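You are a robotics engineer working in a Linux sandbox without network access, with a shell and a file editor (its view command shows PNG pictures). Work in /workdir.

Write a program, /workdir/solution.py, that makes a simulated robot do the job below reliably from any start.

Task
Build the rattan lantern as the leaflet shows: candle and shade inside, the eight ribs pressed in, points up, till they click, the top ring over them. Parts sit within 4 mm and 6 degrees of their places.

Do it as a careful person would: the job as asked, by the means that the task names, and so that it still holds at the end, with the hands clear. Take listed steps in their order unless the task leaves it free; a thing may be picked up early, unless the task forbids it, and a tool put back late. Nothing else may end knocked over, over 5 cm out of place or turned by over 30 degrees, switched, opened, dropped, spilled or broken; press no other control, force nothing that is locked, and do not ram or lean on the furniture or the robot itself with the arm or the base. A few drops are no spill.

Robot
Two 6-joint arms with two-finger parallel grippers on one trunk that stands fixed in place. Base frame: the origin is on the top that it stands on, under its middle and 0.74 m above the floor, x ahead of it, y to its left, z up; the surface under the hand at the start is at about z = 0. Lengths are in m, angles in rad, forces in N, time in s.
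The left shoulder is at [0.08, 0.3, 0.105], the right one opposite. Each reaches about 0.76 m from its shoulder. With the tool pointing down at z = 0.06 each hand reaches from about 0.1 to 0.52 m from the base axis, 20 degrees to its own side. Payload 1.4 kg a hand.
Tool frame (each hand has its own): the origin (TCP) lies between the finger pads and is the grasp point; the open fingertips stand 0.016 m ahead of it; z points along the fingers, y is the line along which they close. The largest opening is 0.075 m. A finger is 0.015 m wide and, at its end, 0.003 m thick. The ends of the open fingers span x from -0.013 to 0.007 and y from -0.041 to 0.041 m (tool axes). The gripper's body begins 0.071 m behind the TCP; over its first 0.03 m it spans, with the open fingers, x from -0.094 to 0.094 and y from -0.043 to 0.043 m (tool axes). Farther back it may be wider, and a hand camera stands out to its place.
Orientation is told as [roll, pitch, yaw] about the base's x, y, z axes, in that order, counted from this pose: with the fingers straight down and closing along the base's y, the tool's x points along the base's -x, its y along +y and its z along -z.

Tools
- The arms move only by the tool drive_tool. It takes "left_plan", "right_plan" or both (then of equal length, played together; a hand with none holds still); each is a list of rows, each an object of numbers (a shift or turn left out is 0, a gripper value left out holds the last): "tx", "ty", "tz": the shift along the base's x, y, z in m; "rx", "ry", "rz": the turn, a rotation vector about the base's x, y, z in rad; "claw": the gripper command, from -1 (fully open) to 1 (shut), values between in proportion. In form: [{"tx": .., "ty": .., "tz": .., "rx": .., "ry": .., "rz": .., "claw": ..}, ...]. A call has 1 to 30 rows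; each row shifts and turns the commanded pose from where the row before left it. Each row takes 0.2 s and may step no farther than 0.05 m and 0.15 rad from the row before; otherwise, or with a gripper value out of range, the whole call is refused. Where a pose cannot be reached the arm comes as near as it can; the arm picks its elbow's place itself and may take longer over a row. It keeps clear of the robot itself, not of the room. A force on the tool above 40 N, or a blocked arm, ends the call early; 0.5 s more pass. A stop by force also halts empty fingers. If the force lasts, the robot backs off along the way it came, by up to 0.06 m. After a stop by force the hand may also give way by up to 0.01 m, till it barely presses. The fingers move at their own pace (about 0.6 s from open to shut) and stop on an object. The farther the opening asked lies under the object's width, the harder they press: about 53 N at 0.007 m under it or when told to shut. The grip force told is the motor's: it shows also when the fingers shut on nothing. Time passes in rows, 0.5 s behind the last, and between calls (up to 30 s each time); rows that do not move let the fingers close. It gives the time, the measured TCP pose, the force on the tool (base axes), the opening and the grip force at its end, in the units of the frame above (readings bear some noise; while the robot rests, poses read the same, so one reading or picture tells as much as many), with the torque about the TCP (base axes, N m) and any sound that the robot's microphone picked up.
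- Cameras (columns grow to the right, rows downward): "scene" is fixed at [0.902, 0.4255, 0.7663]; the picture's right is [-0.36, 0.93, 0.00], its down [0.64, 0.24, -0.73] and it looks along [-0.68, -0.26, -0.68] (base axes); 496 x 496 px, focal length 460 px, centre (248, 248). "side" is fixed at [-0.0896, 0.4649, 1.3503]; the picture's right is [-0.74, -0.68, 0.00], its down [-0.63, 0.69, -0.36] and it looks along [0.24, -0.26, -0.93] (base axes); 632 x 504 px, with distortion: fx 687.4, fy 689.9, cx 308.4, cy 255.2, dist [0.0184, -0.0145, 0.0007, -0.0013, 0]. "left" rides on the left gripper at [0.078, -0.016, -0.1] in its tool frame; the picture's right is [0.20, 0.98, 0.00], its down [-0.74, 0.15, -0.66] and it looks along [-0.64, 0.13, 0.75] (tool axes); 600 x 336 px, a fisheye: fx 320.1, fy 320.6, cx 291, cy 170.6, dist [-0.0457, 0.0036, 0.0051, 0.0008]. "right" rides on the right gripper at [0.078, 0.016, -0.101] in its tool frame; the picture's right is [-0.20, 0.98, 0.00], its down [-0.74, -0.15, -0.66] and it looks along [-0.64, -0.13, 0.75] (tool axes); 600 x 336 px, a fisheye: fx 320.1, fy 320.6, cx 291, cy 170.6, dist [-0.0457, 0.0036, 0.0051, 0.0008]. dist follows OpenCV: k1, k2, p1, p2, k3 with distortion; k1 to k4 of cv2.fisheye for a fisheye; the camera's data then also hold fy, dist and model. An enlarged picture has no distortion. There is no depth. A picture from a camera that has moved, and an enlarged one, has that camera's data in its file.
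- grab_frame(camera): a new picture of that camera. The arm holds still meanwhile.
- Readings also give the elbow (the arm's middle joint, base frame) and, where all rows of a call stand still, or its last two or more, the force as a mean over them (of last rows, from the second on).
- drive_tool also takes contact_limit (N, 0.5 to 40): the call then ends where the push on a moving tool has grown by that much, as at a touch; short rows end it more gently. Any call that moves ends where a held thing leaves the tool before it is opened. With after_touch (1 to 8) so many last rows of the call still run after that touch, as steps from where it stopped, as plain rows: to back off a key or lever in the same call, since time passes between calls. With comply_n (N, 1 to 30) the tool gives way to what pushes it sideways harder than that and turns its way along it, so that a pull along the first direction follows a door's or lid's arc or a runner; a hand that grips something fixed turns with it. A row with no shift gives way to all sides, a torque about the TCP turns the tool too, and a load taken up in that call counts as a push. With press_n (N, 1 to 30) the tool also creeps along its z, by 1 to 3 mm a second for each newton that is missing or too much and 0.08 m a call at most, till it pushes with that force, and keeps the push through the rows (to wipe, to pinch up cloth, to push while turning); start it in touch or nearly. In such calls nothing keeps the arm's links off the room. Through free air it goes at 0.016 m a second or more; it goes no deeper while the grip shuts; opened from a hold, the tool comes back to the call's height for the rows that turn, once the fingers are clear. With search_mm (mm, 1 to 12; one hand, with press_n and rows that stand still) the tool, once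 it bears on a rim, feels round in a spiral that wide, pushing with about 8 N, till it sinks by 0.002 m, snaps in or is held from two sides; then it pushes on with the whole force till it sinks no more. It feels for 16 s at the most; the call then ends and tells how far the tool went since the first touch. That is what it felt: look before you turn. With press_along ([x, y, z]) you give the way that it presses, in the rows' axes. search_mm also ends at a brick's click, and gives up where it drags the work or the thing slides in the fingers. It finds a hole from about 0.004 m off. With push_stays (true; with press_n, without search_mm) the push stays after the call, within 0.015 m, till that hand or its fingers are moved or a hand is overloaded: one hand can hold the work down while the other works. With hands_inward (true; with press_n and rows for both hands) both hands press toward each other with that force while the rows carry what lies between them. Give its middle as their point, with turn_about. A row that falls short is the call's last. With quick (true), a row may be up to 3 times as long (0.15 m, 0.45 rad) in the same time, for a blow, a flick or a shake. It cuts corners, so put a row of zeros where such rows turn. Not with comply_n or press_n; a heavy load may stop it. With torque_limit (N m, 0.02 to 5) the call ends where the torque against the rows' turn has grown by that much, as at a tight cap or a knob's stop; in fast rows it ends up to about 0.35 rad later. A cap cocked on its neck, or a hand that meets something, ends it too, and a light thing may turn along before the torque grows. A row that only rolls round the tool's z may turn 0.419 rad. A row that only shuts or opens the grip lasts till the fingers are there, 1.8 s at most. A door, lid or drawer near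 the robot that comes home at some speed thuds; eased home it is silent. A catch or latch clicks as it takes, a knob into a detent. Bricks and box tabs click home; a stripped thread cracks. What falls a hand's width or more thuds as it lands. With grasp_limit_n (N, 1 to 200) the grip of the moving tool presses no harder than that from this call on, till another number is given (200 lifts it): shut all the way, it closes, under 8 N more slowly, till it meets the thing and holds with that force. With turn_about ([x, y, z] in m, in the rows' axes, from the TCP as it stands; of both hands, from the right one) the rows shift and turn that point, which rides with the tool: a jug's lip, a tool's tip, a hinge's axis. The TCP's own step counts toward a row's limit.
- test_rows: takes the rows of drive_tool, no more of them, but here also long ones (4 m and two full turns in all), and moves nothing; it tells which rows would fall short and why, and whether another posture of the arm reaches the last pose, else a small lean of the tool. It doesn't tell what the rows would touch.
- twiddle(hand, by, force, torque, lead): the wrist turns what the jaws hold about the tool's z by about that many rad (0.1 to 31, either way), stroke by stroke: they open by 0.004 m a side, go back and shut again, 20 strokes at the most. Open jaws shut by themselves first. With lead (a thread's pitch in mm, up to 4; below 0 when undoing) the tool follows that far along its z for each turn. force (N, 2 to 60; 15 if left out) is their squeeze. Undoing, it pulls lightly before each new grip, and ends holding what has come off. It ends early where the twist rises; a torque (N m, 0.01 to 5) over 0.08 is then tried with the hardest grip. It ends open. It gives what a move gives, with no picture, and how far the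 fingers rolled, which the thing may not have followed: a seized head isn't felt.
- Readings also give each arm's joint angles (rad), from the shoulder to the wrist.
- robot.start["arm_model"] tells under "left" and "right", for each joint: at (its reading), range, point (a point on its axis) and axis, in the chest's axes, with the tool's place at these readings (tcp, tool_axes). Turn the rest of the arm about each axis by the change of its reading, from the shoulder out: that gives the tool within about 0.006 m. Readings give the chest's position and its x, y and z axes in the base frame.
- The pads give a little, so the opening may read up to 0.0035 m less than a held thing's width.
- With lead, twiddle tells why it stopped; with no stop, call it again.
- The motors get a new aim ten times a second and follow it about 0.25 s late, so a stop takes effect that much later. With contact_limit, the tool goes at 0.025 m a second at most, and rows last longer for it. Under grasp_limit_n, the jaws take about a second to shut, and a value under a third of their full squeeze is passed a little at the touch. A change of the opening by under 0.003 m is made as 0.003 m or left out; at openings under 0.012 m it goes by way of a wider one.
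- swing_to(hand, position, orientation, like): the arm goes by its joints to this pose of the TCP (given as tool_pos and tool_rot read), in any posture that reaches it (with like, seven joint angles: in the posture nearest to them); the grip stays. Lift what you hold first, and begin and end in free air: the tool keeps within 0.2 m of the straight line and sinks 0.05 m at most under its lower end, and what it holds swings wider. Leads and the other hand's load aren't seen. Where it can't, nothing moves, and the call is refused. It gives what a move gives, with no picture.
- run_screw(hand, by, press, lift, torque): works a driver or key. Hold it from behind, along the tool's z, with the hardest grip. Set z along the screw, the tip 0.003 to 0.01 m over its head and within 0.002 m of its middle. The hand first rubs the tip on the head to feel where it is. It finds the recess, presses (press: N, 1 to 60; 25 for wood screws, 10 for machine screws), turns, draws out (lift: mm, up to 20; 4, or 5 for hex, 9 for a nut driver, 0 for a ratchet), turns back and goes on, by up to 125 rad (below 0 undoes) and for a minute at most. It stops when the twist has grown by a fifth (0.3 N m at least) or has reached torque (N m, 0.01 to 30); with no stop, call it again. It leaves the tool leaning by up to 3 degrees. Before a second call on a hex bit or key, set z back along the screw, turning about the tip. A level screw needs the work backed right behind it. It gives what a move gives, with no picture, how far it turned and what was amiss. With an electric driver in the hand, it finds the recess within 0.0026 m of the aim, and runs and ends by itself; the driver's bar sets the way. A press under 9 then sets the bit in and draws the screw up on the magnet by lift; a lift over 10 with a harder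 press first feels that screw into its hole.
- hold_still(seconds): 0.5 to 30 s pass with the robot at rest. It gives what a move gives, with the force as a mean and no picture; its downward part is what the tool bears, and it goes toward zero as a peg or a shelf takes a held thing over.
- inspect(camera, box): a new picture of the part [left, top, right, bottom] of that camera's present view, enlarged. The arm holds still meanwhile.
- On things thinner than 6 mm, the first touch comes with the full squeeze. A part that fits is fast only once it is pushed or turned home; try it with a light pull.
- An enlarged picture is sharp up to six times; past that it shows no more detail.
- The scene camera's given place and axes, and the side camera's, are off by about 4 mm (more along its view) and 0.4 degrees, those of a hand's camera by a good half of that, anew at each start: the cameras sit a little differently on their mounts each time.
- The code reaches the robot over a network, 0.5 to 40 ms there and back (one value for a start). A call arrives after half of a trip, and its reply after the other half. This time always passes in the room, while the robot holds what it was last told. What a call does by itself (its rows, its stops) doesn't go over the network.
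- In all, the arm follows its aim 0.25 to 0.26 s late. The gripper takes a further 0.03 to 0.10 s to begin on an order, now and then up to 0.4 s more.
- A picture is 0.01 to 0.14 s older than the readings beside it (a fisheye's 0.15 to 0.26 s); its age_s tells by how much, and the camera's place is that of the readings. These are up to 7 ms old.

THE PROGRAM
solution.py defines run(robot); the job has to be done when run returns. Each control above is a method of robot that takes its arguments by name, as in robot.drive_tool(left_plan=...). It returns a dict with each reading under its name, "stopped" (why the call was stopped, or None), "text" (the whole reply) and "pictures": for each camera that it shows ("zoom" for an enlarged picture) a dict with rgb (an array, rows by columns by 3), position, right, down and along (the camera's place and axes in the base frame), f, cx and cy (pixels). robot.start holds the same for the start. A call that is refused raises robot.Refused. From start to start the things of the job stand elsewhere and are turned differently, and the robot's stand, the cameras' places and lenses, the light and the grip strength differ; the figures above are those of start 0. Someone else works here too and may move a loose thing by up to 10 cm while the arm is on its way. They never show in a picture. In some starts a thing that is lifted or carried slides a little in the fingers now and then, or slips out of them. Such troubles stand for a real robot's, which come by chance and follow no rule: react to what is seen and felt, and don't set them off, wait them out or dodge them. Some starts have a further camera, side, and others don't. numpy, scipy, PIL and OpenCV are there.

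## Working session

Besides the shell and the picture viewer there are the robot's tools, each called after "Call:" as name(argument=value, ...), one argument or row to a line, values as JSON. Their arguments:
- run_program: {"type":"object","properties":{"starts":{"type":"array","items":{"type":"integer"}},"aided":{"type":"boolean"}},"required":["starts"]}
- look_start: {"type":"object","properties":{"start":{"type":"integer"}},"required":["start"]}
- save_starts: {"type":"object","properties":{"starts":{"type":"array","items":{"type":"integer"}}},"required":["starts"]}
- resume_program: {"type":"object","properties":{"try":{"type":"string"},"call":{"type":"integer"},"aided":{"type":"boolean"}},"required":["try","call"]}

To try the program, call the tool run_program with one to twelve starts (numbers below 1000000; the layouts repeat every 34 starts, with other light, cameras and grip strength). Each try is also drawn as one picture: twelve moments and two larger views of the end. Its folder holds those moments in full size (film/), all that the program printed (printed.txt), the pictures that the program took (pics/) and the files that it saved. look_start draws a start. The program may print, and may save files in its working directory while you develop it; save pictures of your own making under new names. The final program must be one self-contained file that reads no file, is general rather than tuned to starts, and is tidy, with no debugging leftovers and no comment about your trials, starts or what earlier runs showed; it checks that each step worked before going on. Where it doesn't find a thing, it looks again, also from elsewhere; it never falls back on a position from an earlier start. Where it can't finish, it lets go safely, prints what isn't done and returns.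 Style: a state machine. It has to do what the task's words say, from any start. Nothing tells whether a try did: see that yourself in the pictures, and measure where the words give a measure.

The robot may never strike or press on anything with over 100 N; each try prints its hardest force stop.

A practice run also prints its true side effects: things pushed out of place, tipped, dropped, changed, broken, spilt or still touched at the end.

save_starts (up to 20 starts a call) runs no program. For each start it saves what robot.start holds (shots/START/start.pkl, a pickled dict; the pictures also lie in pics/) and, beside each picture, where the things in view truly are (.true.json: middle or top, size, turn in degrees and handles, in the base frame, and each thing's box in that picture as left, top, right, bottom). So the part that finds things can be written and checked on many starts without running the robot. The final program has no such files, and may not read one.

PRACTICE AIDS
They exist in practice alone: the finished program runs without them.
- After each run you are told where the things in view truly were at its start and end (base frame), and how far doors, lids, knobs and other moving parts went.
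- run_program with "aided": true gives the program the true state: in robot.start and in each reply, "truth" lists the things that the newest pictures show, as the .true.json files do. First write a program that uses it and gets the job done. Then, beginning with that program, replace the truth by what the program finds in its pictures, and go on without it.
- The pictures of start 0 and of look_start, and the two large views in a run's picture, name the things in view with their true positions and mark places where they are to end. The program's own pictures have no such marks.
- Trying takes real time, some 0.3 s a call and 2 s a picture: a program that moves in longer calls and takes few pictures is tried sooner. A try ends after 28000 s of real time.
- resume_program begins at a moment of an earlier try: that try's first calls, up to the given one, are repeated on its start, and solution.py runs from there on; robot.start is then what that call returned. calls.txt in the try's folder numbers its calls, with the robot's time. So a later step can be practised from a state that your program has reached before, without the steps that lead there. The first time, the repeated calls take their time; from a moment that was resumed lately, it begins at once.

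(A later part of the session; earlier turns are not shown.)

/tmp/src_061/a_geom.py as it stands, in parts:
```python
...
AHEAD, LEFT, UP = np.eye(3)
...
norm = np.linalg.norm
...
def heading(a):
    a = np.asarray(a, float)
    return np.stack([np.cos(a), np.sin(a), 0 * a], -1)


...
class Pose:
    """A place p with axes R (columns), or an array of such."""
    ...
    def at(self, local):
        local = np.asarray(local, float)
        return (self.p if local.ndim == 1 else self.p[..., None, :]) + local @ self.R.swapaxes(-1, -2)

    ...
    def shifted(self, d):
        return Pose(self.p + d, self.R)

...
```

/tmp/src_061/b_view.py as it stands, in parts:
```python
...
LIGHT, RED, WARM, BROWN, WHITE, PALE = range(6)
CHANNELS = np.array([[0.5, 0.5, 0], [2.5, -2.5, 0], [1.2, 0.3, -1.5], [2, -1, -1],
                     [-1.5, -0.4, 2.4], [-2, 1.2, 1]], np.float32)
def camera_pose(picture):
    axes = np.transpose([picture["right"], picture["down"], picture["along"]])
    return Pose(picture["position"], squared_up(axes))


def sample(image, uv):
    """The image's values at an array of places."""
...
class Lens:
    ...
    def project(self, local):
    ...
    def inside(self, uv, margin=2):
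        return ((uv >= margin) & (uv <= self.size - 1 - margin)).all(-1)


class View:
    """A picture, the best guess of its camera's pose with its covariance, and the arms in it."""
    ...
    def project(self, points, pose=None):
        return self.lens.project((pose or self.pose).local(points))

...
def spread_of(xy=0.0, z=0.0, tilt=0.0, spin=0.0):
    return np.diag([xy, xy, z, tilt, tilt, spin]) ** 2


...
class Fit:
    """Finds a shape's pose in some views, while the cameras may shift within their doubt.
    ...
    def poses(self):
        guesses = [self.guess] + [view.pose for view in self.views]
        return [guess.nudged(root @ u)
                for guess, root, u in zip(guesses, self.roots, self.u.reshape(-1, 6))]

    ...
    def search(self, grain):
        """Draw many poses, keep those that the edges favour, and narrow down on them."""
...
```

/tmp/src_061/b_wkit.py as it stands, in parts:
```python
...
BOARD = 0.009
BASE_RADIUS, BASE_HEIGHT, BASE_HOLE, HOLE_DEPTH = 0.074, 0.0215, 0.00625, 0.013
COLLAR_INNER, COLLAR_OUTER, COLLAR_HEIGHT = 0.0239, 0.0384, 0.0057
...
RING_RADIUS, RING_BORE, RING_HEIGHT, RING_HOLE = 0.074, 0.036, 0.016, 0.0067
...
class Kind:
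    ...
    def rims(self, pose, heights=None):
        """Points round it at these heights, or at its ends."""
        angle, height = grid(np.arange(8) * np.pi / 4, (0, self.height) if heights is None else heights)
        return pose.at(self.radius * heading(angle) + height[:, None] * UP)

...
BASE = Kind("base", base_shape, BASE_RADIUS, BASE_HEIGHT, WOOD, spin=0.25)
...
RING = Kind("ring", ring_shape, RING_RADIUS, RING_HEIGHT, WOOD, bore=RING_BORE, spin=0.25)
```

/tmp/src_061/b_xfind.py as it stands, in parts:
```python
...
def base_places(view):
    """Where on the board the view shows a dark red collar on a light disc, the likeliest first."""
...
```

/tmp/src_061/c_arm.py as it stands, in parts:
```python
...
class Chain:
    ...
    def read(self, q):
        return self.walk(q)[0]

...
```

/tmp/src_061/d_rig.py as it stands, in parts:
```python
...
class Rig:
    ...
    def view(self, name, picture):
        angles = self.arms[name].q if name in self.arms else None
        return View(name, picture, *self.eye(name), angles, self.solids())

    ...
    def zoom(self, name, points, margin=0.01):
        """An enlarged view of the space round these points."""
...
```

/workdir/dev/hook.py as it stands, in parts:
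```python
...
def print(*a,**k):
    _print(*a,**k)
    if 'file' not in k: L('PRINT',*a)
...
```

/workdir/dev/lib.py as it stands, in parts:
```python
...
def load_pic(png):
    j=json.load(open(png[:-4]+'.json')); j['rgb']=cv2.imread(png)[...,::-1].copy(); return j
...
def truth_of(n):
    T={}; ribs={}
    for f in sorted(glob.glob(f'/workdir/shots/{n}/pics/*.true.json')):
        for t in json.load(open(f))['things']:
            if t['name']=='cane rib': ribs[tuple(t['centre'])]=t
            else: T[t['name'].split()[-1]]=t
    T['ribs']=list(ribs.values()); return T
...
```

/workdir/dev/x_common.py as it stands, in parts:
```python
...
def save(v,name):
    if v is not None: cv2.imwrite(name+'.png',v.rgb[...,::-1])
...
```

```bash
cd /workdir && cat dev/lib.py; cat runs/061_start8509/pics/014_zoom.json; python - <<'EOF'
from PIL import Image
d='runs/061_start8509/pics/'
ims=[Image.open(d+n).convert('RGB') for n in ('013_scene.png','014_zoom.png','017_zoom.png','021_zoom.png')]
ims=[i.resize((496,int(i.height*496/i.width))) for i in ims]
S=Image.new('RGB',(992,992))
for k,i in enumerate(ims): S.paste(i,((k%2)*496,(k//2)*496))
S.save('v/a.png')
EOF
sed -n 1,105p src/b_view.py
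```

```text
import glob,pickle,json,sys,time,os
for _f in sorted(glob.glob('/workdir/src/*.py')): exec(compile(open(_f).read(),_f,'exec'))
np.set_printoptions(precision=2,suppress=True,linewidth=200)
def draw(fit,k=0,size=400):
    v=fit.views[k]; im=v.rgb.copy()
    for t in fit.traces():
        if t.index==k:
            for u in t.uv: cv2.circle(im,tuple(int(a) for a in np.round(u*8)),10,(0,255,255),-1,cv2.LINE_AA,3)
    im=cv2.resize(im,(size,int(size*im.shape[0]/im.shape[1])),interpolation=cv2.INTER_AREA)
    cv2.putText(im,f'{v.name} {fit.seen[k]:.0f}/{fit.expected[k]}',(3,14),0,.5,(255,255,0),1)
    return im
def sheet(ims,n=4,name='/workdir/v/a.png'):
    h=max(i.shape[0] for i in ims); w=max(i.shape[1] for i in ims)
    ims=[np.pad(i,((0,h-i.shape[0]),(0,w-i.shape[1]),(0,0))) for i in ims]
    while len(ims)%n: ims.append(np.zeros_like(ims[0]))
    cv2.imwrite(name,np.vstack([np.hstack(ims[i:i+n]) for i in range(0,len(ims),n)])[...,::-1])
def load_pic(png):
    j=json.load(open(png[:-4]+'.json')); j['rgb']=cv2.imread(png)[...,::-1].copy(); return j
def tune(items,dims,its=6,width=.0015,fix=()):
    """items: (view,pose,shape(dims)->fn,free 'eye'|'part',hidden) ; joint fit of dims"""
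    names=list(dims); d=dict(dims); items=[list(i) for i in items]
    for it in range(its):
        n=len(names); H=np.eye(n)*1e4; b=np.zeros(n); back=[]; stats={}
        for I in items:
            views,pose,shape,free,hid=I; A=[];D=[];r=[];w=[]
            for v in views:
                es=shape(d)(pose,v.pose.p); ds=[shape({**d,k:d[k]+1e-6})(pose,v.pose.p) for k in names]
                for ei,e in enumerate(es):
                    keep=v.lens.inside(v.project(e.points),8)
                    if hid is not None: keep&=~hid(e.points,v.pose.p)
                    if keep.sum()<3 or any(len(x[ei].points)!=len(keep) for x in ds): continue
                    e=e.only(keep); t=Trace(0,v,e,v.pose,lever_of(e.points,pose.p))
                    o,c=t.offsets(width if it<3 else width/2)
                    A.append(np.einsum('ni,nij->nj',t.normal,t.J)/t.scale)
                    D.append(np.stack([((v.project(x[ei].points[keep])-t.uv)*t.normal).sum(1)/t.scale/1e-6 for x in ds],1))
                    r.append(o); w.append((c>.1)/(1+(o/(width/3 if it<3 else .0003))**2)**2/.0002**2); stats.setdefault(ei,[]).append(o[c>.1])
            A,D,r,w=map(np.concatenate,(A,D,r,w)); Hi=np.linalg.inv((A.T*w)@A+np.eye(6)*1e2); C=(A.T*w)@D
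            H+=(D.T*w)@D-C.T@Hi@C; b+=(D.T*w)@r-C.T@Hi@((A.T*w)@r); back.append((Hi,C,(A.T*w)@r))
        for k in fix: H[names.index(k),names.index(k)]+=1e16
        s=np.linalg.solve(H,b)
        for k,x in zip(names,s): d[k]+=x
        for I,(Hi,C,g) in zip(items,back): I[1]=I[1].nudged(Hi@(g-C@s))
    print({k:(round(float(d[k])*1e3,2),round(1e3*float(x),2)) for k,x in zip(names,np.sqrt(np.diag(np.linalg.inv(H))))})
    print('mad',{k:round(1e3*float(np.median(np.abs(np.concatenate(v)))),2) for k,v in stats.items()})
    return d,items
def truth_of(n):
    T={}; ribs={}
    for f in sorted(glob.glob(f'/workdir/shots/{n}/pics/*.true.json')):
        for t in json.load(open(f))['things']:
            if t['name']=='cane rib': ribs[tuple(t['centre'])]=t
            else: T[t['name'].split()[-1]]=t
    T['ribs']=list(ribs.values()); return T
def start_of(n): return pickle.load(open(f'/workdir/shots/{n}/start.pkl','rb'))
STARTS=sorted(int(x) for x in os.listdir('/workdir/shots'))
import types
def unpickle(path):
    m=sys.modules.setdefault('<run_path>',types.ModuleType('<run_path>')); m.__dict__.update({k:v for k,v in globals().items() if isinstance(v,type)})
    class U(pickle.Unpickler):
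        def persistent_load(s,n): return globals()[n.upper()]
    return U(open(path,'rb')).load()
def revive(v):
    if v.log is None: v.log=np.log(cv2.GaussianBlur(v.rgb.astype(np.float32),(0,0),0.6)+8)
    return v
def crops(fit,c,R=.06,S=150):
    ims=[]; tr=fit.traces()
    for k,v in enumerate(fit.views):
        if not fit.expected[k]: continue
        uv=v.project(c); r=R*v.lens.f[0]/norm(c-v.pose.p); g=S/2/r; M=np.array([[g,0,S/2-uv[0]*g],[0,g,S/2-uv[1]*g]]); a=cv2.warpAffine(v.rgb,M,(S,S))
        for t in tr:
            if t.index==k:
                for u in t.uv: cv2.circle(a,tuple(int(8*x) for x in M@np.r_[u,1]),5,(0,255,255),-1,cv2.LINE_AA,3)
        cv2.putText(a,f'{v.name[:2]} {fit.seen[k]:.0f}/{fit.expected[k]}',(3,12),0,.4,(255,255,0),1); ims.append(a)
    return ims
class Refused(Exception): pass
{"position": [-0.7058, 1.5416, 1.5452], "right": [-0.8326, -0.5539, 0.0], "down": [-0.3462, 0.5204, -0.7806], "along": [0.4324, -0.65, -0.625], "f": 4071.8, "cx": 753.0, "cy": -227.1, "age_s": 0.122}# ---------------------------------------------------------------- pictures

# Mixes of the logarithms of red, green and blue.
LIGHT, RED, WARM, BROWN, WHITE, PALE = range(6)
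CHANNELS = np.array([[0.5, 0.5, 0], [2.5, -2.5, 0], [1.2, 0.3, -1.5], [2, -1, -1],
                     [-1.5, -0.4, 2.4], [-2, 1.2, 1]], np.float32)


def camera_pose(picture):
    axes = np.transpose([picture["right"], picture["down"], picture["along"]])
    return Pose(picture["position"], squared_up(axes))


def sample(image, uv):
    """The image's values at an array of places."""
    flat = np.asarray(uv, np.float32).reshape(-1, 2)
    count = len(flat)
    flat = np.resize(flat, (count // 1024 + 1, 1024, 2))
    values = cv2.remap(image, flat, None, cv2.INTER_LINEAR, borderMode=cv2.BORDER_REPLICATE)
    return values.reshape(-1, *image.shape[2:])[:count].reshape(uv.shape[:-1] + image.shape[2:])


class Lens:
    def __init__(self, picture):
        self.size = np.array(picture["rgb"].shape[1::-1])
        self.f = np.array([picture["f"], picture.get("fy", picture["f"])])
        self.centre = np.array([picture["cx"], picture["cy"]]) - 0.5
        self.dist, self.model = picture.get("dist"), picture.get("model")

    def project(self, local):
        xy, z, k = local[..., :2], local[..., 2:], self.dist
        if self.model == "fisheye":
            r = norm(xy, axis=-1, keepdims=True) + 1e-12
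            t = np.minimum(np.arctan2(r, z), 1.4)
            xy = xy / r * t * np.polyval([k[3], k[2], k[1], k[0], 1], t * t)
        else:
            xy = xy / np.maximum(z, 1e-3)
            if k is not None:
                r2 = np.minimum((xy ** 2).sum(-1, keepdims=True), 1.5)
                slant = np.array([k[3], k[2]])
                xy = (xy * (np.polyval([k[4], k[1], k[0], 1], r2) + 2 * (xy @ slant)[..., None])
                      + r2 * slant)
        return xy * self.f + self.centre

    def ray(self, uv):
        """The direction in which a pixel looks."""
        xy = np.zeros(uv.shape)
        for _ in range(3):
            xy += (uv - self.project(self.ideal_ray(xy))) / self.f
        return self.ideal_ray(xy)

    def ideal_ray(self, xy):
        r = norm(xy, axis=-1, keepdims=True)
        t = r if self.model == "fisheye" else np.arctan(r)
        return np.concatenate([unit(xy) * np.sin(t), np.cos(t)], -1)

    def inside(self, uv, margin=2):
        return ((uv >= margin) & (uv <= self.size - 1 - margin)).all(-1)


class View:
    """A picture, the best guess of its camera's pose with its covariance, and the arms in it."""

    def __init__(self, name, picture, pose, doubt, angles, arms):
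        self.name, self.pose, self.doubt, self.angles, self.arms = name, pose, doubt, angles, arms
        self.rgb, self.lens = picture["rgb"], Lens(picture)
        self.log = np.log(cv2.GaussianBlur(self.rgb.astype(np.float32), (0, 0), 0.6) + 8)

    @property
    def tint(self):
        red, green, blue = cv2.split(self.log)
        return np.dstack([red - green, green - blue, green])

    @cached_property
    def clear(self):
        return self.free_of(self.arms, 5)

    def free_of(self, solids, step):
        """A picture that is 0 where one of the solids lies along the line of sight, else 1."""
        size = self.lens.size
        centres = [(np.arange(n) + 0.5) * side / n - 0.5 for side, n in zip(size, size // step)]
        ends = self.pose.at(3 * self.lens.ray(np.dstack(np.meshgrid(*centres))))
        return cv2.resize(np.uint8(~hidden_by(solids, ends, self.pose.p)), tuple(size))

    def project(self, points, pose=None):
        return self.lens.project((pose or self.pose).local(points))

    def blur_at(self, point):
        """How far off, by the camera's doubt and the pixels' size, it may show a point."""
        lever = lever_of(point[None], self.pose.p)[0]
        return np.hypot(np.sqrt(np.trace(lever @ self.doubt @ lever.T) / 3),
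                        norm(point - self.pose.p) / self.lens.f[0])

    def slopes(self, channel, blur, uv):
        """A channel's gradient at these places, scaled so that a step of height h reads h."""
        blur, flat, size = max(blur, 1.0), uv.reshape(-1, 2), self.lens.size
        low = np.clip(flat.min(0) - 3 * blur - 2, 0, size - 4).astype(int)
        high = np.clip(flat.max(0) + 3 * blur + 3, low + 4, size).astype(int)
        patch = cv2.transform(self.log[low[1]:high[1], low[0]:high[0]], CHANNELS[channel][None])
        smooth = cv2.GaussianBlur(patch, (0, 0), blur)
        gradient = cv2.merge([cv2.Sobel(smooth, -1, *way, ksize=1) for way in ((1, 0), (0, 1))])
        return sample(gradient, uv - low) * (1.25 * np.hypot(blur, 1.0))


# ---------------------------------------------------------------- fitting outlines
```

View /workdir/v/a.png

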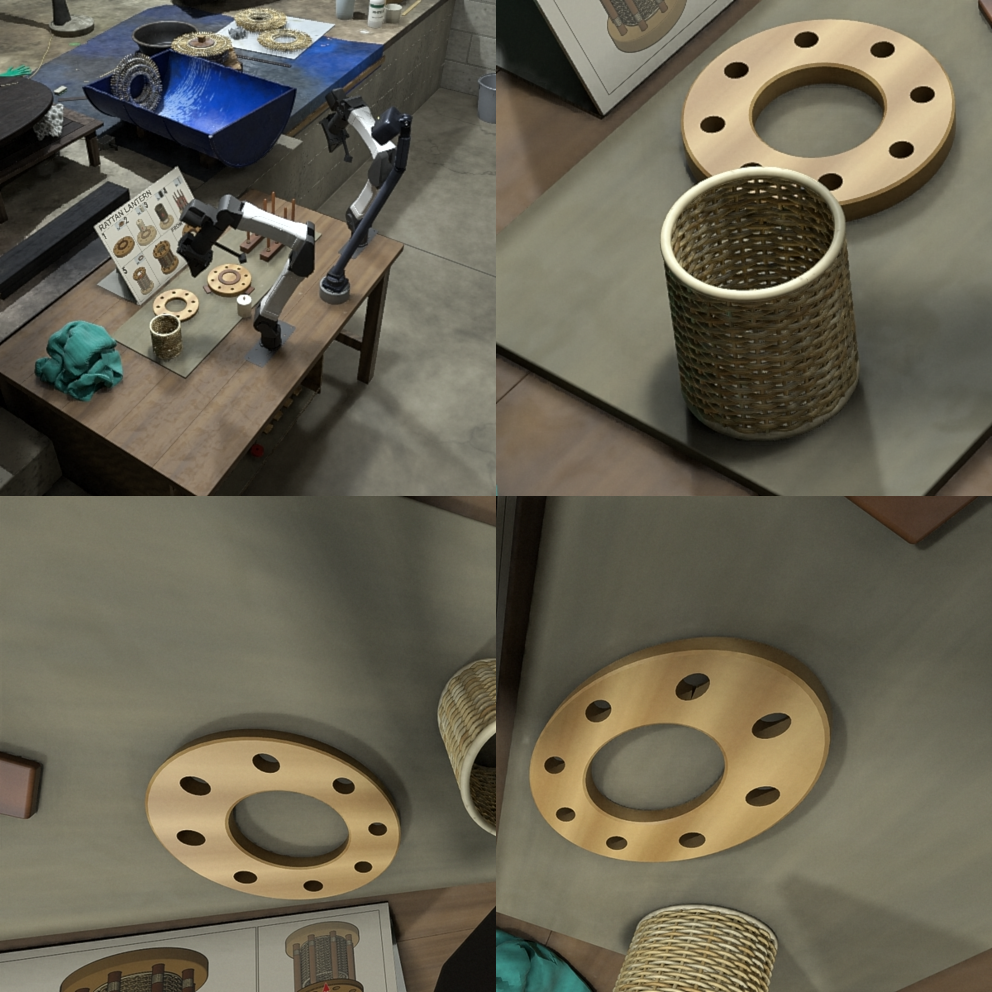

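```bash
cd /workdir && sed -n 105,350p src/b_view.py
```

```text
# ---------------------------------------------------------------- fitting outlines

class Edge:
    """Points of an outline, across which a channel rises (sign 1), falls (-1) or just changes (0)."""

    def __init__(self, points, along, outward, channel, sign, slack=0.0003):
        self.points, self.channel, self.sign, self.slack = points, channel, sign, slack
        self.along = np.broadcast_to(along, points.shape)
        self.outward = np.broadcast_to(outward, points.shape)

    def only(self, keep):
        return Edge(self.points[keep], self.along[keep], self.outward[keep],
                    self.channel, self.sign, self.slack)


def circle(pose, radius, height, count, *look):
    out = heading(np.arange(count) * 2 * np.pi / count)
    return Edge(pose.at(radius * out + height * UP), np.cross(UP, out) @ pose.R.T, out @ pose.R.T, *look)


def arc(pose, radius, height, count, eye, near, *look):
    """The half of a circle that faces the eye (near), or the other half."""
    edge = circle(pose, radius, height, count, *look)
    facing = (edge.outward * unit(eye - edge.points)).sum(1)
    return edge.only(facing > 0.1 if near else facing < -0.1)


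def collar(pose, radius, height, count, eye, near, way, *look):
    """An arc that is crossed along the cylinder, upward (way 1) or downward (-1)."""
    edge = arc(pose, radius, height, count, eye, near, *look)
    return Edge(edge.points, edge.along, way * pose.z, *look)


def end(pose, radius, height, count, eye, way, *look):
    """The outline of a cylinder's upper (way 1) or lower (-1) end."""
    turned_away = way * (pose.local(eye)[2] - height) < 0
    return collar(pose, radius, height, count, eye, turned_away, way, *look)


def flanks(pose, radii, heights, count, eye, *look):
    """The two straight sides of a cylinder or cone as the eye sees them."""
    local, radii = pose.local(eye), np.broadcast_to(radii, 2)
    level = radii[0] + (radii[1] - radii[0]) * (local[2] - heights[0]) / (heights[1] - heights[0])
    spread = np.arccos(np.clip(level / norm(local[:2]), -0.95, 0.95))
    edges = []
    for out in heading(bearing(local) + np.array([-spread, spread])):
        low, high = pose.at(np.outer(radii, out) + np.outer(heights, UP))
        edges.append(Edge(np.linspace(low, high, count), unit(high - low), pose.R @ out, *look))
    return edges


def padded(edge, thickness, eye):
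    """The outline of a round wire that is laid along the edge, on its outward side."""
    across = unit(np.cross(edge.along, eye - edge.points))
    across *= np.sign((across * edge.outward).sum(1, keepdims=True))
    return Edge(edge.points + thickness * across, edge.along, across, edge.channel, edge.sign, edge.slack)


def root_of(covariance):
    values, vectors = np.linalg.eigh(covariance)
    return vectors * np.sqrt(np.maximum(values, 0))


def spread_of(xy=0.0, z=0.0, tilt=0.0, spin=0.0):
    return np.diag([xy, xy, z, tilt, tilt, spin]) ** 2


def lever_of(points, centre):
    """How points move with a shift and a turn about the centre."""
    turning = np.cross(np.eye(3)[:, None], points - centre).transpose(1, 2, 0)
    return np.concatenate([np.broadcast_to(np.eye(3), turning.shape), turning], 2)


def carrier(source, point):
    """Tells a shift and turn about the source as one about the point."""
    return np.vstack([lever_of(point[None], source)[0], np.eye(6)[3:]])


def carried_to(doubt, source, point):
    return carrier(source, point) @ doubt @ carrier(source, point).T


class Trace:
    """An edge as it should appear in one view, linear in the unknowns of a fit."""

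    def __init__(self, index, view, edge, eye, motion, mask):
        self.index, self.view, self.edge, self.mask = index, view, edge, mask
        self.uv = view.project(edge.points, eye)
        moved = view.project(edge.points + 1e-5 * np.eye(3)[:, None], eye)
        gain = ((moved - self.uv) / 1e-5).transpose(1, 2, 0)
        along = unit(np.einsum("nij,nj->ni", gain, edge.along))
        normal = along[:, ::-1] * [1, -1]
        side = np.einsum("ni,nij,nj->n", normal, gain, edge.outward)
        self.normal = normal * ((edge.sign or 1) * np.sign(side))[:, None]
        self.scale = norm(np.einsum("ni,nij->nj", normal, gain), axis=1).mean()
        self.J = gain @ motion

    def rows(self, size):
        """How far each point moves across the edge, in metres, with each unknown."""
        rows, eye = np.zeros((len(self.uv), size)), 6 * self.index + 6
        rows[:, np.r_[:6, eye:eye + 6]] = np.einsum("ni,nij->nj", self.normal, self.J) / self.scale
        return rows

    def contrast(self, uv, blur):
        slopes = self.view.slopes(self.edge.channel, blur, uv)
        contrast = (slopes * self.normal).sum(-1) * self.view.lens.inside(uv)
        if self.edge.sign == 0:
            contrast = 0.7 * np.abs(contrast)
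        return contrast if self.mask is None else contrast * sample(self.mask, uv)

    def scores(self, steps, blur):
        shifts = (steps @ self.J.reshape(-1, steps.shape[1]).T).reshape(len(steps), -1, 2)
        contrast = self.contrast(self.uv + shifts, blur * self.scale)
        return np.maximum(np.tanh(contrast / 0.2), -0.3).sum(1)

    def offsets(self, width):
        """Per point, how far off (in metres) the best edge lies, and its contrast."""
        pixels = max(width * self.scale, 2.5)
        s = np.linspace(-pixels, pixels, 21)
        profile = self.contrast(self.uv + s[:, None, None] * self.normal, pixels / 4)
        k = np.clip((profile * (1 - 0.4 * (s / pixels) ** 2)[:, None]).argmax(0), 1, 19)
        before, peak, after = (profile[k + d, np.arange(len(k))] for d in (-1, 0, 1))
        fine = (before - after) / np.minimum(2 * (before - 2 * peak + after), -1e-9)
        offset = (s[k] + np.clip(fine, -2, 2) * (s[1] - s[0])) / self.scale
        return offset, np.where(np.abs(fine) < 2, peak, 0)


class Fit:
    """Finds a shape's pose in some views, while the cameras may shift within their doubt.

    shape(pose, eye) lists the edges that an eye at that place sees. The arms and the solids
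    may hide some of them; where the twins of the shape show, the pictures are ignored.
    """

    def __init__(self, views, shape, pose, doubt, solids=(), twins=(), grain=0.003):
        self.views, self.shape, self.solids, self.guess = views, shape, list(solids), pose
        self.masks = [view.free_of(twins, 4) if twins else None for view in views]
        self.roots = [root_of(doubt)] + [root_of(view.doubt) for view in views]
        self.u = np.zeros(6 * len(self.roots))
        self.search(grain)
        for width in (0.7, 0.4, 0.25, 0.2):
            self.refine(width * grain)
        self.pose = self.poses()[0]

    def poses(self):
        guesses = [self.guess] + [view.pose for view in self.views]
        return [guess.nudged(root @ u)
                for guess, root, u in zip(guesses, self.roots, self.u.reshape(-1, 6))]

    def traces(self, shape=None):
        pose, *eyes = self.poses()
        found = []
        for k, (view, eye, mask) in enumerate(zip(self.views, eyes, self.masks)):
            edges = (shape or self.shape)(pose, eye.p)
            points = np.vstack([edge.points for edge in edges])
            uv = view.project(points, eye)
            visible = view.lens.inside(uv) & ~hidden_by(view.arms + self.solids, points, eye.p)
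            if mask is not None:
                visible &= sample(mask, uv) > 0.5
            for edge, keep in zip(edges, np.split(visible, np.cumsum([len(e.points) for e in edges]))):
                if keep.sum() < 3:
                    continue
                edge = edge.only(keep)
                motion = np.dstack([lever_of(edge.points, pose.p) @ self.roots[0],
                                    -lever_of(edge.points, eye.p) @ self.roots[k + 1]])
                found.append(Trace(k, view, edge, eye, motion, mask))
        return found

    def search(self, grain):
        """Draw many poses, keep those that the edges favour, and narrow down on them."""
        random, size = np.random.default_rng(0), len(self.u)
        tries = min(len(self.views), 5)
        best, firmness, count = self.u[None], 0.7 * np.eye(size), 3000
        for blur, kept in ((1.0, 60), (0.7, 30), (0.5, 15), (0.35, 8), (0.25, 1)):
            traces = self.traces()
            if not traces:
                return
            # Each pose is tried with several shifts of each camera, and keeps the best of them.
            noise = random.standard_normal((int(count / tries ** 0.7), size))
            cloud = best[np.arange(len(noise)) % len(best)] + noise @ root_of(np.linalg.inv(firmness)).T
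            cloud = np.tile(np.vstack([best, cloud]), (tries, 1, 1))
            wobble = root_of(np.linalg.inv(firmness[6:, 6:]))
            cloud[1:, :, 6:] += random.standard_normal(cloud[1:, :, 6:].shape) @ wobble.T
            cloud = cloud.reshape(tries, -1, len(self.roots), 6)
            merits = -0.002 * (cloud ** 2).sum(-1) / np.r_[1, [len(self.views)] * len(self.views)]
            points = sum(len(trace.uv) for trace in traces)
            for t in traces:
                steps = (cloud - self.u.reshape(-1, 6))[:, :, [0, t.index + 1]].reshape(-1, 12)
                merits[..., t.index + 1] += t.scores(steps, blur * grain).reshape(tries, -1) / points
            cloud = np.take_along_axis(cloud, merits.argmax(0)[None, ..., None], 0).reshape(-1, size)
            best, count = cloud[np.argsort(-merits.max(0).sum(-1))[:kept]], 900
            self.u = best[0]
            across = np.vstack([trace.rows(size) for trace in traces])
            firmness = across.T @ across / points / (0.35 * blur * grain) ** 2 + 4 * np.eye(size)

    def refine(self, width):
        traces, size = self.traces(), len(self.u)
        self.H, self.b = np.zeros((size, size)), np.zeros(size)
        self.seen, self.expected = np.zeros((2, len(self.views)))
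        if traces:
            rows, offsets, weights, widths, owner = [], [], [], [], []
            for t in traces:
                offset, contrast = t.offsets(width)
                slack = np.hypot(t.edge.slack, 0.5 / t.scale)
                rows.append(t.rows(size))
                offsets.append(offset)
                clear = np.clip(contrast / 0.05 - 1, 0, 1)
                weights.append([clear, clear * min(1, 8 / len(offset)) / slack ** 2])
                widths.append(np.full(len(offset), max(width / 2, slack)))
                owner.append(np.full(len(offset), t.index))
            rows, offsets, widths, owner = map(np.concatenate, (rows, offsets, widths, owner))
            clear, weights = np.concatenate(weights, axis=1)
            step = np.zeros(size)
            for _ in range(4):
                misfit = (offsets - rows @ step) / widths
                w = weights / (1 + misfit ** 2) ** 2
                self.H, pull = (rows.T * w) @ rows, (rows.T * w) @ offsets
                step = np.linalg.solve(self.H + np.eye(size), pull - self.u)
            self.b = pull + self.H @ self.u
            self.u = self.u + step
            seen = clear * (np.abs(misfit) < 1.5)
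            self.seen, self.expected = (np.bincount(owner, w, len(self.views)) for w in (seen, None))
        firmness = self.H + np.eye(size)
        self.doubt = self.roots[0] @ np.linalg.inv(firmness)[:6, :6] @ self.roots[0].T
        self.eye_doubts = [root @ np.linalg.inv(firmness[k:k + 6, k:k + 6]) @ root.T
                           for k, root in zip(range(6, size, 6), self.roots[1:])]
        self.support = self.seen.sum() / max(self.expected.sum(), 30)
        self.supports = np.sort(self.seen / np.maximum(self.expected, 30))[::-1]

    @property
    def proof(self):
        """The share of the outline that shows in the three best views."""
        return self.supports[:3].sum() / 3

    def boldness(self, mark):
        """How strongly a mark on the shape stands out; middling where it is out of sight."""
        contrasts = [trace.offsets(0.002)[1] for trace in self.traces(mark)]
        return np.clip(np.concatenate([[0.25] * 3, *contrasts]), 0, 1).mean()

    def sighting(self):
        """What the only view alone says of its camera: a pose and its information."""
        H, back = self.H[6:, 6:], np.linalg.inv(self.roots[1])
        u = np.linalg.solve(H + 1e-3 * np.eye(6), self.b[6:])
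        return self.views[0].pose.nudged(self.roots[1] @ u), back.T @ H @ back
```

```bash
cd /workdir && cat > /tmp/b1.py <<'EOF'
exec(open('/workdir/dev/lib.py').read())
d='/workdir/runs/061_start8509/pics/'
def V(n,name='scene'):
    p=load_pic(d+n); return View(name,p,camera_pose(p),spread_of(0.005,0.005,0.007,0.007),None,[])
v=V('013_scene.png'); z=V('014_zoom.png')
P=base_places(v); print(P*1e3)
pose=Pose(P[0])
for kind in BASE,RING:
    f=Fit([z],kind.shape,pose,spread_of(0.012,spin=kind.spin)); print(kind.name,f.support,f.pose.p*1e3,f.seen,f.expected)
    if kind is BASE: b=f
f=Fit([z],RING.shape,b.pose.shifted((BASE_HEIGHT-RING_HEIGHT)*UP),spread_of(0.004,0.004,spin=0.05)); print('ring from base',f.support,f.pose.p*1e3)
EOF
python /tmp/b1.py; ls shots | wc -l; ls runs | wc -l; ls runs/055_start6805/pics | head -14
```

```text
[[ 346.  432.    9.]
 [ 304.  136.    9.]
 [ 276.  502.    9.]
 [ 554.  284.    9.]
 [ 314. -296.    9.]
 [ 352.  -48.    9.]]
base 0.6435185185185185 [387.8  368.25   9.  ] [139.] [216]
ring 0.17945521906119166 [345.58 415.89   9.  ] [32.84] [183]
ring from base 0.6086956521739131 [389.33 364.98  13.62]
54
242
000_left.json
000_left.png
000_right.json
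000_right.png
000_scene.json
000_scene.png
000_side.json
000_side.png
012_scene.json
012_scene.png
013_zoom.json
013_zoom.png
016_zoom.json
016_zoom.png
```

```bash
cd /workdir && nproc && cat > /tmp/b2.py <<'EOF'
exec(open('/workdir/dev/lib.py').read())
from multiprocessing import Pool
import re
def V(f,name='scene'):
    p=load_pic(f); return View(name,p,camera_pose(p),spread_of(0.005,0.005,0.007,0.007),None,[])
def redness(fit):
    view,(pose,eye)=fit.views[0],fit.poses()
    around=heading(np.arange(24)*np.pi/12)
    collar,top=(np.median(sample(view.log,view.project(pose.at(r*around+h*UP),eye))@CHANNELS[RED]) for r,h in (((COLLAR_INNER+COLLAR_OUTER)/2,BASE_HEIGHT+COLLAR_HEIGHT),(0.068,BASE_HEIGHT)))
    return collar-top
def one(d):
    cv2.setNumThreads(1)
    fs=sorted(glob.glob(d+'/pics/*.png'))
    fs=[f for f in fs if not os.path.basename(f).startswith('000')]
    if len(fs)<2 or 'zoom' not in fs[1] or not re.search('scene|side',fs[0]): return None
    try:
        v,z=V(fs[0]),V(fs[1]); P=base_places(v)
        if not len(P): return None
        # the candidate that the zoom was aimed at
        k=np.argmin([norm(z.project(p+0.01*UP)-z.lens.size/2) for p in P])
        f=Fit([z],base_shape,Pose(P[k]),spread_of(0.012,spin=0.25))
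        r=Fit([z],ring_shape,Pose(P[k]),spread_of(0.012,spin=0.25))
        return d.split('/')[-1],k,round(f.support,2),round(r.support,2),round(1e3*norm(f.pose.p-P[k])),round(float(redness(f)),2),np.round(f.pose.p[:2]*1e3).tolist()
    except Exception as e: return d,str(e)
if __name__=='__main__':
    ds=sorted(glob.glob('/workdir/runs/*'))
    R=[r for r in Pool(8).map(one,ds) if r]
    pickle.dump(R,open('/tmp/b2.pkl','wb'))
    print(len(R),[r for r in R if len(r)==2][:3]); R=[r for r in R if len(r)>2]
    for key,nm in ((lambda r:r[5],'redness'),(lambda r:-r[4],'drift'),(lambda r:r[2],'support')):
        print(nm); [print('  ',r) for r in sorted(R,key=key)[:14]]
    print(np.percentile([r[5] for r in R],[5,25,50,75,95]))
EOF
OMP_NUM_THREADS=1 OPENBLAS_NUM_THREADS=1 timeout 560 python /tmp/b2.py
```

```text
2
228 []
redness
   ('022_start42', np.int64(7), np.float64(0.23), np.float64(0.2), 27, -0.75, [366.0, 645.0])
   ('017_start28', np.int64(3), np.float64(0.23), np.float64(0.06), 26, -0.42, [357.0, -153.0])
   ('017_start12', np.int64(1), np.float64(0.12), np.float64(0.09), 26, -0.4, [557.0, -350.0])
   ('058_start46', np.int64(0), np.float64(0.14), np.float64(0.12), 23, -0.37, [584.0, -351.0])
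   ('021_start37', np.int64(0), np.float64(0.15), np.float64(0.11), 13, -0.31, [553.0, -83.0])
   ('054_start3412', np.int64(0), np.float64(0.14), np.float64(0.1), 13, -0.27, [564.0, -341.0])
   ('041_start3412', np.int64(0), np.float64(0.14), np.float64(0.08), 13, -0.26, [563.0, -340.0])
   ('059_start54', np.int64(0), np.float64(0.11), np.float64(0.13), 17, -0.26, [557.0, 98.0])
   ('037_start1100', np.int64(0), np.float64(0.13), np.float64(0.15), 23, -0.25, [556.0, -328.0])
   ('061_start8512', np.int64(0), np.float64(0.14), np.float64(0.12), 25, -0.24, [606.0, -316.0])
   ('047_start3412', np.int64(0), np.float64(0.15), np.float64(0.09), 15, -0.23, [562.0, -340.0])
   ('040_start2052', np.int64(0), np.float64(0.15), np.float64(0.2), 18, -0.14, [568.0, -193.0])
   ('057_start22', np.int64(0), np.float64(0.12), np.float64(0.11), 20, -0.12, [586.0, 33.0])
   ('024_start37', np.int64(0), np.float64(0.13), np.float64(0.12), 12, -0.1, [550.0, -79.0])
drift
   ('061_start8509', np.int64(0), np.float64(0.64), np.float64(0.18), 76, 0.02, [388.0, 368.0])
   ('061_start8505', np.int64(0), np.float64(0.43), np.float64(0.17), 62, 0.08, [400.0, 372.0])
   ('022_start42', np.int64(7), np.float64(0.23), np.float64(0.2), 27, -0.75, [366.0, 645.0])
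   ('017_start12', np.int64(1), np.float64(0.12), np.float64(0.09), 26, -0.4, [557.0, -350.0])
   ('017_start28', np.int64(3), np.float64(0.23), np.float64(0.06), 26, -0.42, [357.0, -153.0])
   ('019_start46', np.int64(0), np.float64(0.11), np.float64(0.1), 25, 0.06, [581.0, -353.0])
   ('061_start8512', np.int64(0), np.float64(0.14), np.float64(0.12), 25, -0.24, [606.0, -316.0])
   ('029_start141', np.int64(2), np.float64(0.1), np.float64(0.08), 23, 0.43, [360.0, -61.0])
   ('037_start1100', np.int64(0), np.float64(0.13), np.float64(0.15), 23, -0.25, [556.0, -328.0])
   ('058_start46', np.int64(0), np.float64(0.14), np.float64(0.12), 23, -0.37, [584.0, -351.0])
   ('057_start22', np.int64(0), np.float64(0.12), np.float64(0.11), 20, -0.12, [586.0, 33.0])
   ('058_start47', np.int64(1), np.float64(0.14), np.float64(0.13), 19, 0.0, [574.0, 297.0])
   ('021_start38', np.int64(0), np.float64(0.14), np.float64(0.08), 18, 0.08, [580.0, 109.0])
   ('026_start76', np.int64(0), np.float64(0.91), np.float64(0.45), 18, 0.34, [314.0, 148.0])
support
   ('035_start150', np.int64(8), np.float64(0.0), np.float64(0.0), 0, 0.04, [286.0, 224.0])
   ('036_start159', np.int64(7), np.float64(0.0), np.float64(0.0), 0, -0.05, [318.0, -150.0])
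   ('055_start6812', np.int64(0), np.float64(0.09), np.float64(0.2), 10, 0.22, [556.0, -183.0])
   ('026_start96', np.int64(0), np.float64(0.1), np.float64(0.09), 14, 0.04, [365.0, -370.0])
   ('028_start97', np.int64(0), np.float64(0.1), np.float64(0.07), 16, 0.43, [597.0, -168.0])
   ('029_start141', np.int64(2), np.float64(0.1), np.float64(0.08), 23, 0.43, [360.0, -61.0])
   ('060_start96', np.int64(0), np.float64(0.1), np.float64(0.1), 6, 0.38, [365.0, -362.0])
   ('019_start46', np.int64(0), np.float64(0.11), np.float64(0.1), 25, 0.06, [581.0, -353.0])
   ('030_start139', np.int64(1), np.float64(0.11), np.float64(0.14), 15, 0.41, [555.0, -35.0])
   ('047_start3428', np.int64(0), np.float64(0.11), np.float64(0.11), 18, 0.08, [612.0, -34.0])
   ('059_start54', np.int64(0), np.float64(0.11), np.float64(0.13), 17, -0.26, [557.0, 98.0])
   ('017_start12', np.int64(1), np.float64(0.12), np.float64(0.09), 26, -0.4, [557.0, -350.0])
   ('057_start22', np.int64(0), np.float64(0.12), np.float64(0.11), 20, -0.12, [586.0, 33.0])
   ('017_start3', np.int64(0), np.float64(0.13), np.float64(0.11), 15, -0.08, [557.0, -73.0])
[-0.13  0.25  0.3   0.34  0.37]
```

```bash
cd /workdir && python - <<'EOF'
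import pickle,numpy as np
R=[r for r in pickle.load(open('/tmp/b2.pkl','rb')) if len(r)>2]
G=[r for r in R if r[2]>0.3]
print(len(G))
f=lambda r:(r[0],int(r[1]),float(r[2]),float(r[3]),r[4],r[5],r[6])
for key,nm in ((lambda r:r[5],'redness'),(lambda r:-r[4],'drift'),(lambda r:r[2],'support'),(lambda r:r[2]-r[3],'margin')):
    print(nm); [print('  ',f(r)) for r in sorted(G,key=key)[:9]]
EOF
cat > /tmp/b3.py <<'EOF'
exec(open('/tmp/b2.py').read().split('def one')[0])
from multiprocessing import Pool
# base fit started right on the ring, in enlarged pictures that show the ring whole
def one(d):
    cv2.setNumThreads(1)
    out=[]
    fs=[f for f in sorted(glob.glob(d+'/pics/*zoom.png'))]
    lay=int(d.split('start')[1])%34
    T=truth_of(lay) if lay in STARTS else None
    if T is None or 'ring' not in T: return out
    c=np.array(T['ring']['centre']); c[2]=BOARD
    for f in fs[:14]+fs[-22:-12]:
        j=json.load(open(f[:-4]+'.json')); z=V(f)
        if z.lens.inside(z.project(RING.rims(Pose(c))),-15).all():
            fit=Fit([z],base_shape,Pose(c),spread_of(0.012,spin=0.25))
            if fit.support>0.35: out.append((d.split('/')[-1],os.path.basename(f),round(float(fit.support),2),round(float(redness(fit)),2),round(float(norm(z.pose.p-c)),2)))
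            if len(out)==2: break
    return out
if __name__=='__main__':
    R=sum(Pool(2).map(one,sorted(glob.glob('/workdir/runs/0[3-6]*'))[::2]),[])
    print(len(R)); [print(r) for r in sorted(R,key=lambda r:-r[3])[:12]]
    print(np.percentile([r[3] for r in R],[5,25,50,75,95]),np.percentile([r[2] for r in R],[5,25,50,75,95]))
EOF
OMP_NUM_THREADS=1 OPENBLAS_NUM_THREADS=1 timeout 500 python /tmp/b3.py
```

```text
172
redness
   ('061_start8509', 0, 0.64, 0.18, 76, 0.02, [388.0, 368.0])
   ('061_start8505', 0, 0.43, 0.17, 62, 0.08, [400.0, 372.0])
   ('056_start16', 0, 0.93, 0.44, 11, 0.11, [317.0, 150.0])
   ('057_start6', 0, 0.92, 0.43, 10, 0.11, [323.0, 156.0])
   ('059_start61', 0, 0.88, 0.4, 2, 0.11, [313.0, 138.0])
   ('033_start152', 0, 0.92, 0.4, 11, 0.13, [323.0, 154.0])
   ('059_start82', 0, 0.88, 0.42, 15, 0.13, [331.0, 148.0])
   ('040_start2031', 0, 0.93, 0.44, 1, 0.24, [323.0, 150.0])
   ('056_start27', 0, 0.95, 0.49, 3, 0.24, [325.0, 148.0])
drift
   ('061_start8509', 0, 0.64, 0.18, 76, 0.02, [388.0, 368.0])
   ('061_start8505', 0, 0.43, 0.17, 62, 0.08, [400.0, 372.0])
   ('026_start76', 0, 0.91, 0.45, 18, 0.34, [314.0, 148.0])
   ('021_start34', 0, 0.93, 0.48, 16, 0.3, [323.0, 142.0])
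   ('024_start34', 0, 0.94, 0.49, 16, 0.3, [323.0, 142.0])
   ('025_start34', 0, 0.93, 0.48, 16, 0.3, [323.0, 142.0])
   ('059_start82', 0, 0.88, 0.42, 15, 0.13, [331.0, 148.0])
   ('018_start9', 0, 0.94, 0.43, 13, 0.33, [319.0, 144.0])
   ('029_start142', 0, 0.93, 0.43, 13, 0.34, [316.0, 150.0])
support
   ('061_start8505', 0, 0.43, 0.17, 62, 0.08, [400.0, 372.0])
   ('061_start8509', 0, 0.64, 0.18, 76, 0.02, [388.0, 368.0])
   ('041_start3429', 0, 0.75, 0.33, 6, 0.41, [313.0, 64.0])
   ('048_start3429', 0, 0.75, 0.3, 6, 0.41, [313.0, 64.0])
   ('054_start3429', 0, 0.75, 0.3, 6, 0.42, [312.0, 64.0])
   ('037_start1023', 0, 0.83, 0.42, 3, 0.36, [314.0, 146.0])
   ('056_start7', 0, 0.88, 0.43, 2, 0.33, [321.0, 147.0])
   ('059_start61', 0, 0.88, 0.4, 2, 0.11, [313.0, 138.0])
   ('059_start82', 0, 0.88, 0.42, 15, 0.13, [331.0, 148.0])
margin
   ('061_start8505', 0, 0.43, 0.17, 62, 0.08, [400.0, 372.0])
   ('054_start3426', 0, 0.94, 0.55, 4, 0.26, [271.0, 154.0])
   ('041_start3426', 0, 0.96, 0.56, 4, 0.27, [271.0, 155.0])
   ('037_start1023', 0, 0.83, 0.42, 3, 0.36, [314.0, 146.0])
   ('033_start149', 0, 0.93, 0.52, 7, 0.34, [316.0, 157.0])
   ('040_start2059', 0, 0.93, 0.52, 5, 0.28, [319.0, 98.0])
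   ('041_start3429', 0, 0.75, 0.33, 6, 0.41, [313.0, 64.0])
   ('025_start36', 0, 0.93, 0.51, 7, 0.33, [317.0, 146.0])
   ('055_start6829', 0, 0.93, 0.51, 12, 0.27, [313.0, 44.0])
126
('041_start3428', '017_zoom.png', 0.51, 0.22, 1.13)
('041_start3415', '055_zoom.png', 0.59, 0.13, 1.2)
('042_start5116', '050_zoom.png', 0.59, 0.1, 2.44)
('047_start5116', '050_zoom.png', 0.6, 0.1, 2.44)
('042_start5110', '061_zoom.png', 0.58, 0.07, 2.45)
('054_start5120', '1005_zoom.png', 0.61, 0.06, 0.25)
('055_start6803', '049_zoom.png', 0.45, 0.06, 1.53)
('048_start3401', '050_zoom.png', 0.6, 0.05, 1.21)
('037_start1001', '038_zoom.png', 0.66, 0.04, 1.21)
('040_start2010', '054_zoom.png', 0.63, 0.04, 1.54)
('047_start5110', '054_zoom.png', 0.55, 0.04, 2.45)
('059_start73', '926_zoom.png', 0.36, 0.04, 0.41)
[-0.08 -0.04 -0.02 -0.    0.06] [0.43 0.54 0.6  0.65 0.69]
```

```bash
cd /workdir; ls; cat build.sh; grep -n "def spot_base" -A60 src/f_sight.py; grep -n "CERTAIN" src/*.py
```

```text
__pycache__
build.sh
dev
pics
runs
shots
solution.py
src
start0
state
v
#!/bin/bash
# usage: build.sh [extra files appended]
cd /workdir; cat src/*.py "$@" > solution.py
53:    def spot_base(self, name):
54-        """Look for the base with one camera; tell whether it showed. The top ring is much like it."""
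55-        for place in base_places(self.rig.frame(name))[:3]:
56-            pose = Pose(place)
57-            if self.rig.sees(name, BASE.rims(pose), []) > 0.6:
58-                view = self.rig.zoom(name, BASE.rims(pose), 0.015)
59-                base, ring = (Fit([view], kind.shape, pose, spread_of(0.012, spin=kind.spin))
60-                              for kind in (BASE, RING))
61-                if base.support > max(0.55, ring.support):
62-                    self.world, self.base_doubt = World(base.pose), base.doubt
63-                    return True
64-        return False
65-
66-    def learn_from_base(self, name):
67-        """Better a camera's pose by a look at the base, if that shows well."""
68-        base = self.world.base
69-        eye, doubt = self.rig.eye(name)
70-        if self.rig.sees(name, BASE.rims(base), []) > 0.4:
71-            margin = 0.01 + 2 * np.sqrt(carried_to(doubt, eye.p, base.p).diagonal()[:3].max())
72-            fit = Fit([self.rig.zoom(name, BASE.rims(base), margin)], base_shape, base, spread_of())
73-            if fit.seen.sum() > max(0.5 * fit.expected.sum(), 70):
74-                self.rig.learn(fit)
75-
76-    def calibrate(self):
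77-        """Let every camera see the base, the hands' from several sides."""
78-        base = self.world.base
79-        holes = base.at(HOLES + (BASE_HEIGHT + 0.001) * UP)
80-        for arm in self.rig.arms.values():
81-            eyes = []
82-            while len(arm.chain.sightings) < 4:
83-                if len(eyes) == 9:
84-                    raise Trouble(f"the {arm.side} camera does not make out the base")
85-                if self.aim_at(arm, Wish(holes, 0.3, 55, eyes)):
86-                    self.learn_from_base(arm.side)
87-                eyes.append(self.rig.eye(arm.side)[0].p)
88-            self.park(arm, showing=BASE.rims(base))
89-        self.settle_base()
90-        for name in self.rig.fixed:
91-            self.learn_from_base(name)
92-        self.calibrated = True
93-
94-    def settle_base(self):
95-        """Shift and turn the base to where it best agrees with what both arms have seen."""
96-        base, chains = self.world.base, [arm.chain for arm in self.rig.arms.values()]
97-        firmness, pull = map(sum, zip(*(chain.pull_on(base) for chain in chains)))
98-        step = self.base_doubt @ np.linalg.solve(np.eye(6) + firmness @ self.base_doubt, pull)
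99-        self.world = World(base.nudged(step))
100-        for chain in chains:
101-            chain.follow(self.world.base @ base.inverse)
102-
103-    def follow_base(self, views):
104-        """If the lantern shows to have been pushed aside, move it in the world too."""
105-        world, rig = self.world, self.rig
106-        rims = BASE.rims(world.base)
107-        zooms = [rig.zoom(name, rims, 0.03) for name in rig.fixed if rig.sees(name, rims, []) > 0.5]
108-        views = self.best_views(views + zooms, Part(BASE, world.base))
109-        screens = [part.solid(-0.001) for part in world.built + world.loose]
110-        fit = Fit(views, world.shape, world.base, spread_of(0.012, 0.001, 0.005, 0.04), screens, grain=0.003)
111-        if fit.support > 0.5 and norm(fit.pose.p - world.base.p) > 0.005:
112-            for part in world.built + world.open_seats:
113-                part.pose = fit.pose @ world.base.inverse @ part.pose
src/f_sight.py:4:CERTAIN = 0.7
src/f_sight.py:201:                    if wanted == 1 and finds[-1][0].support > CERTAIN:
src/f_sight.py:239:            if fits[-1].support > CERTAIN:
```

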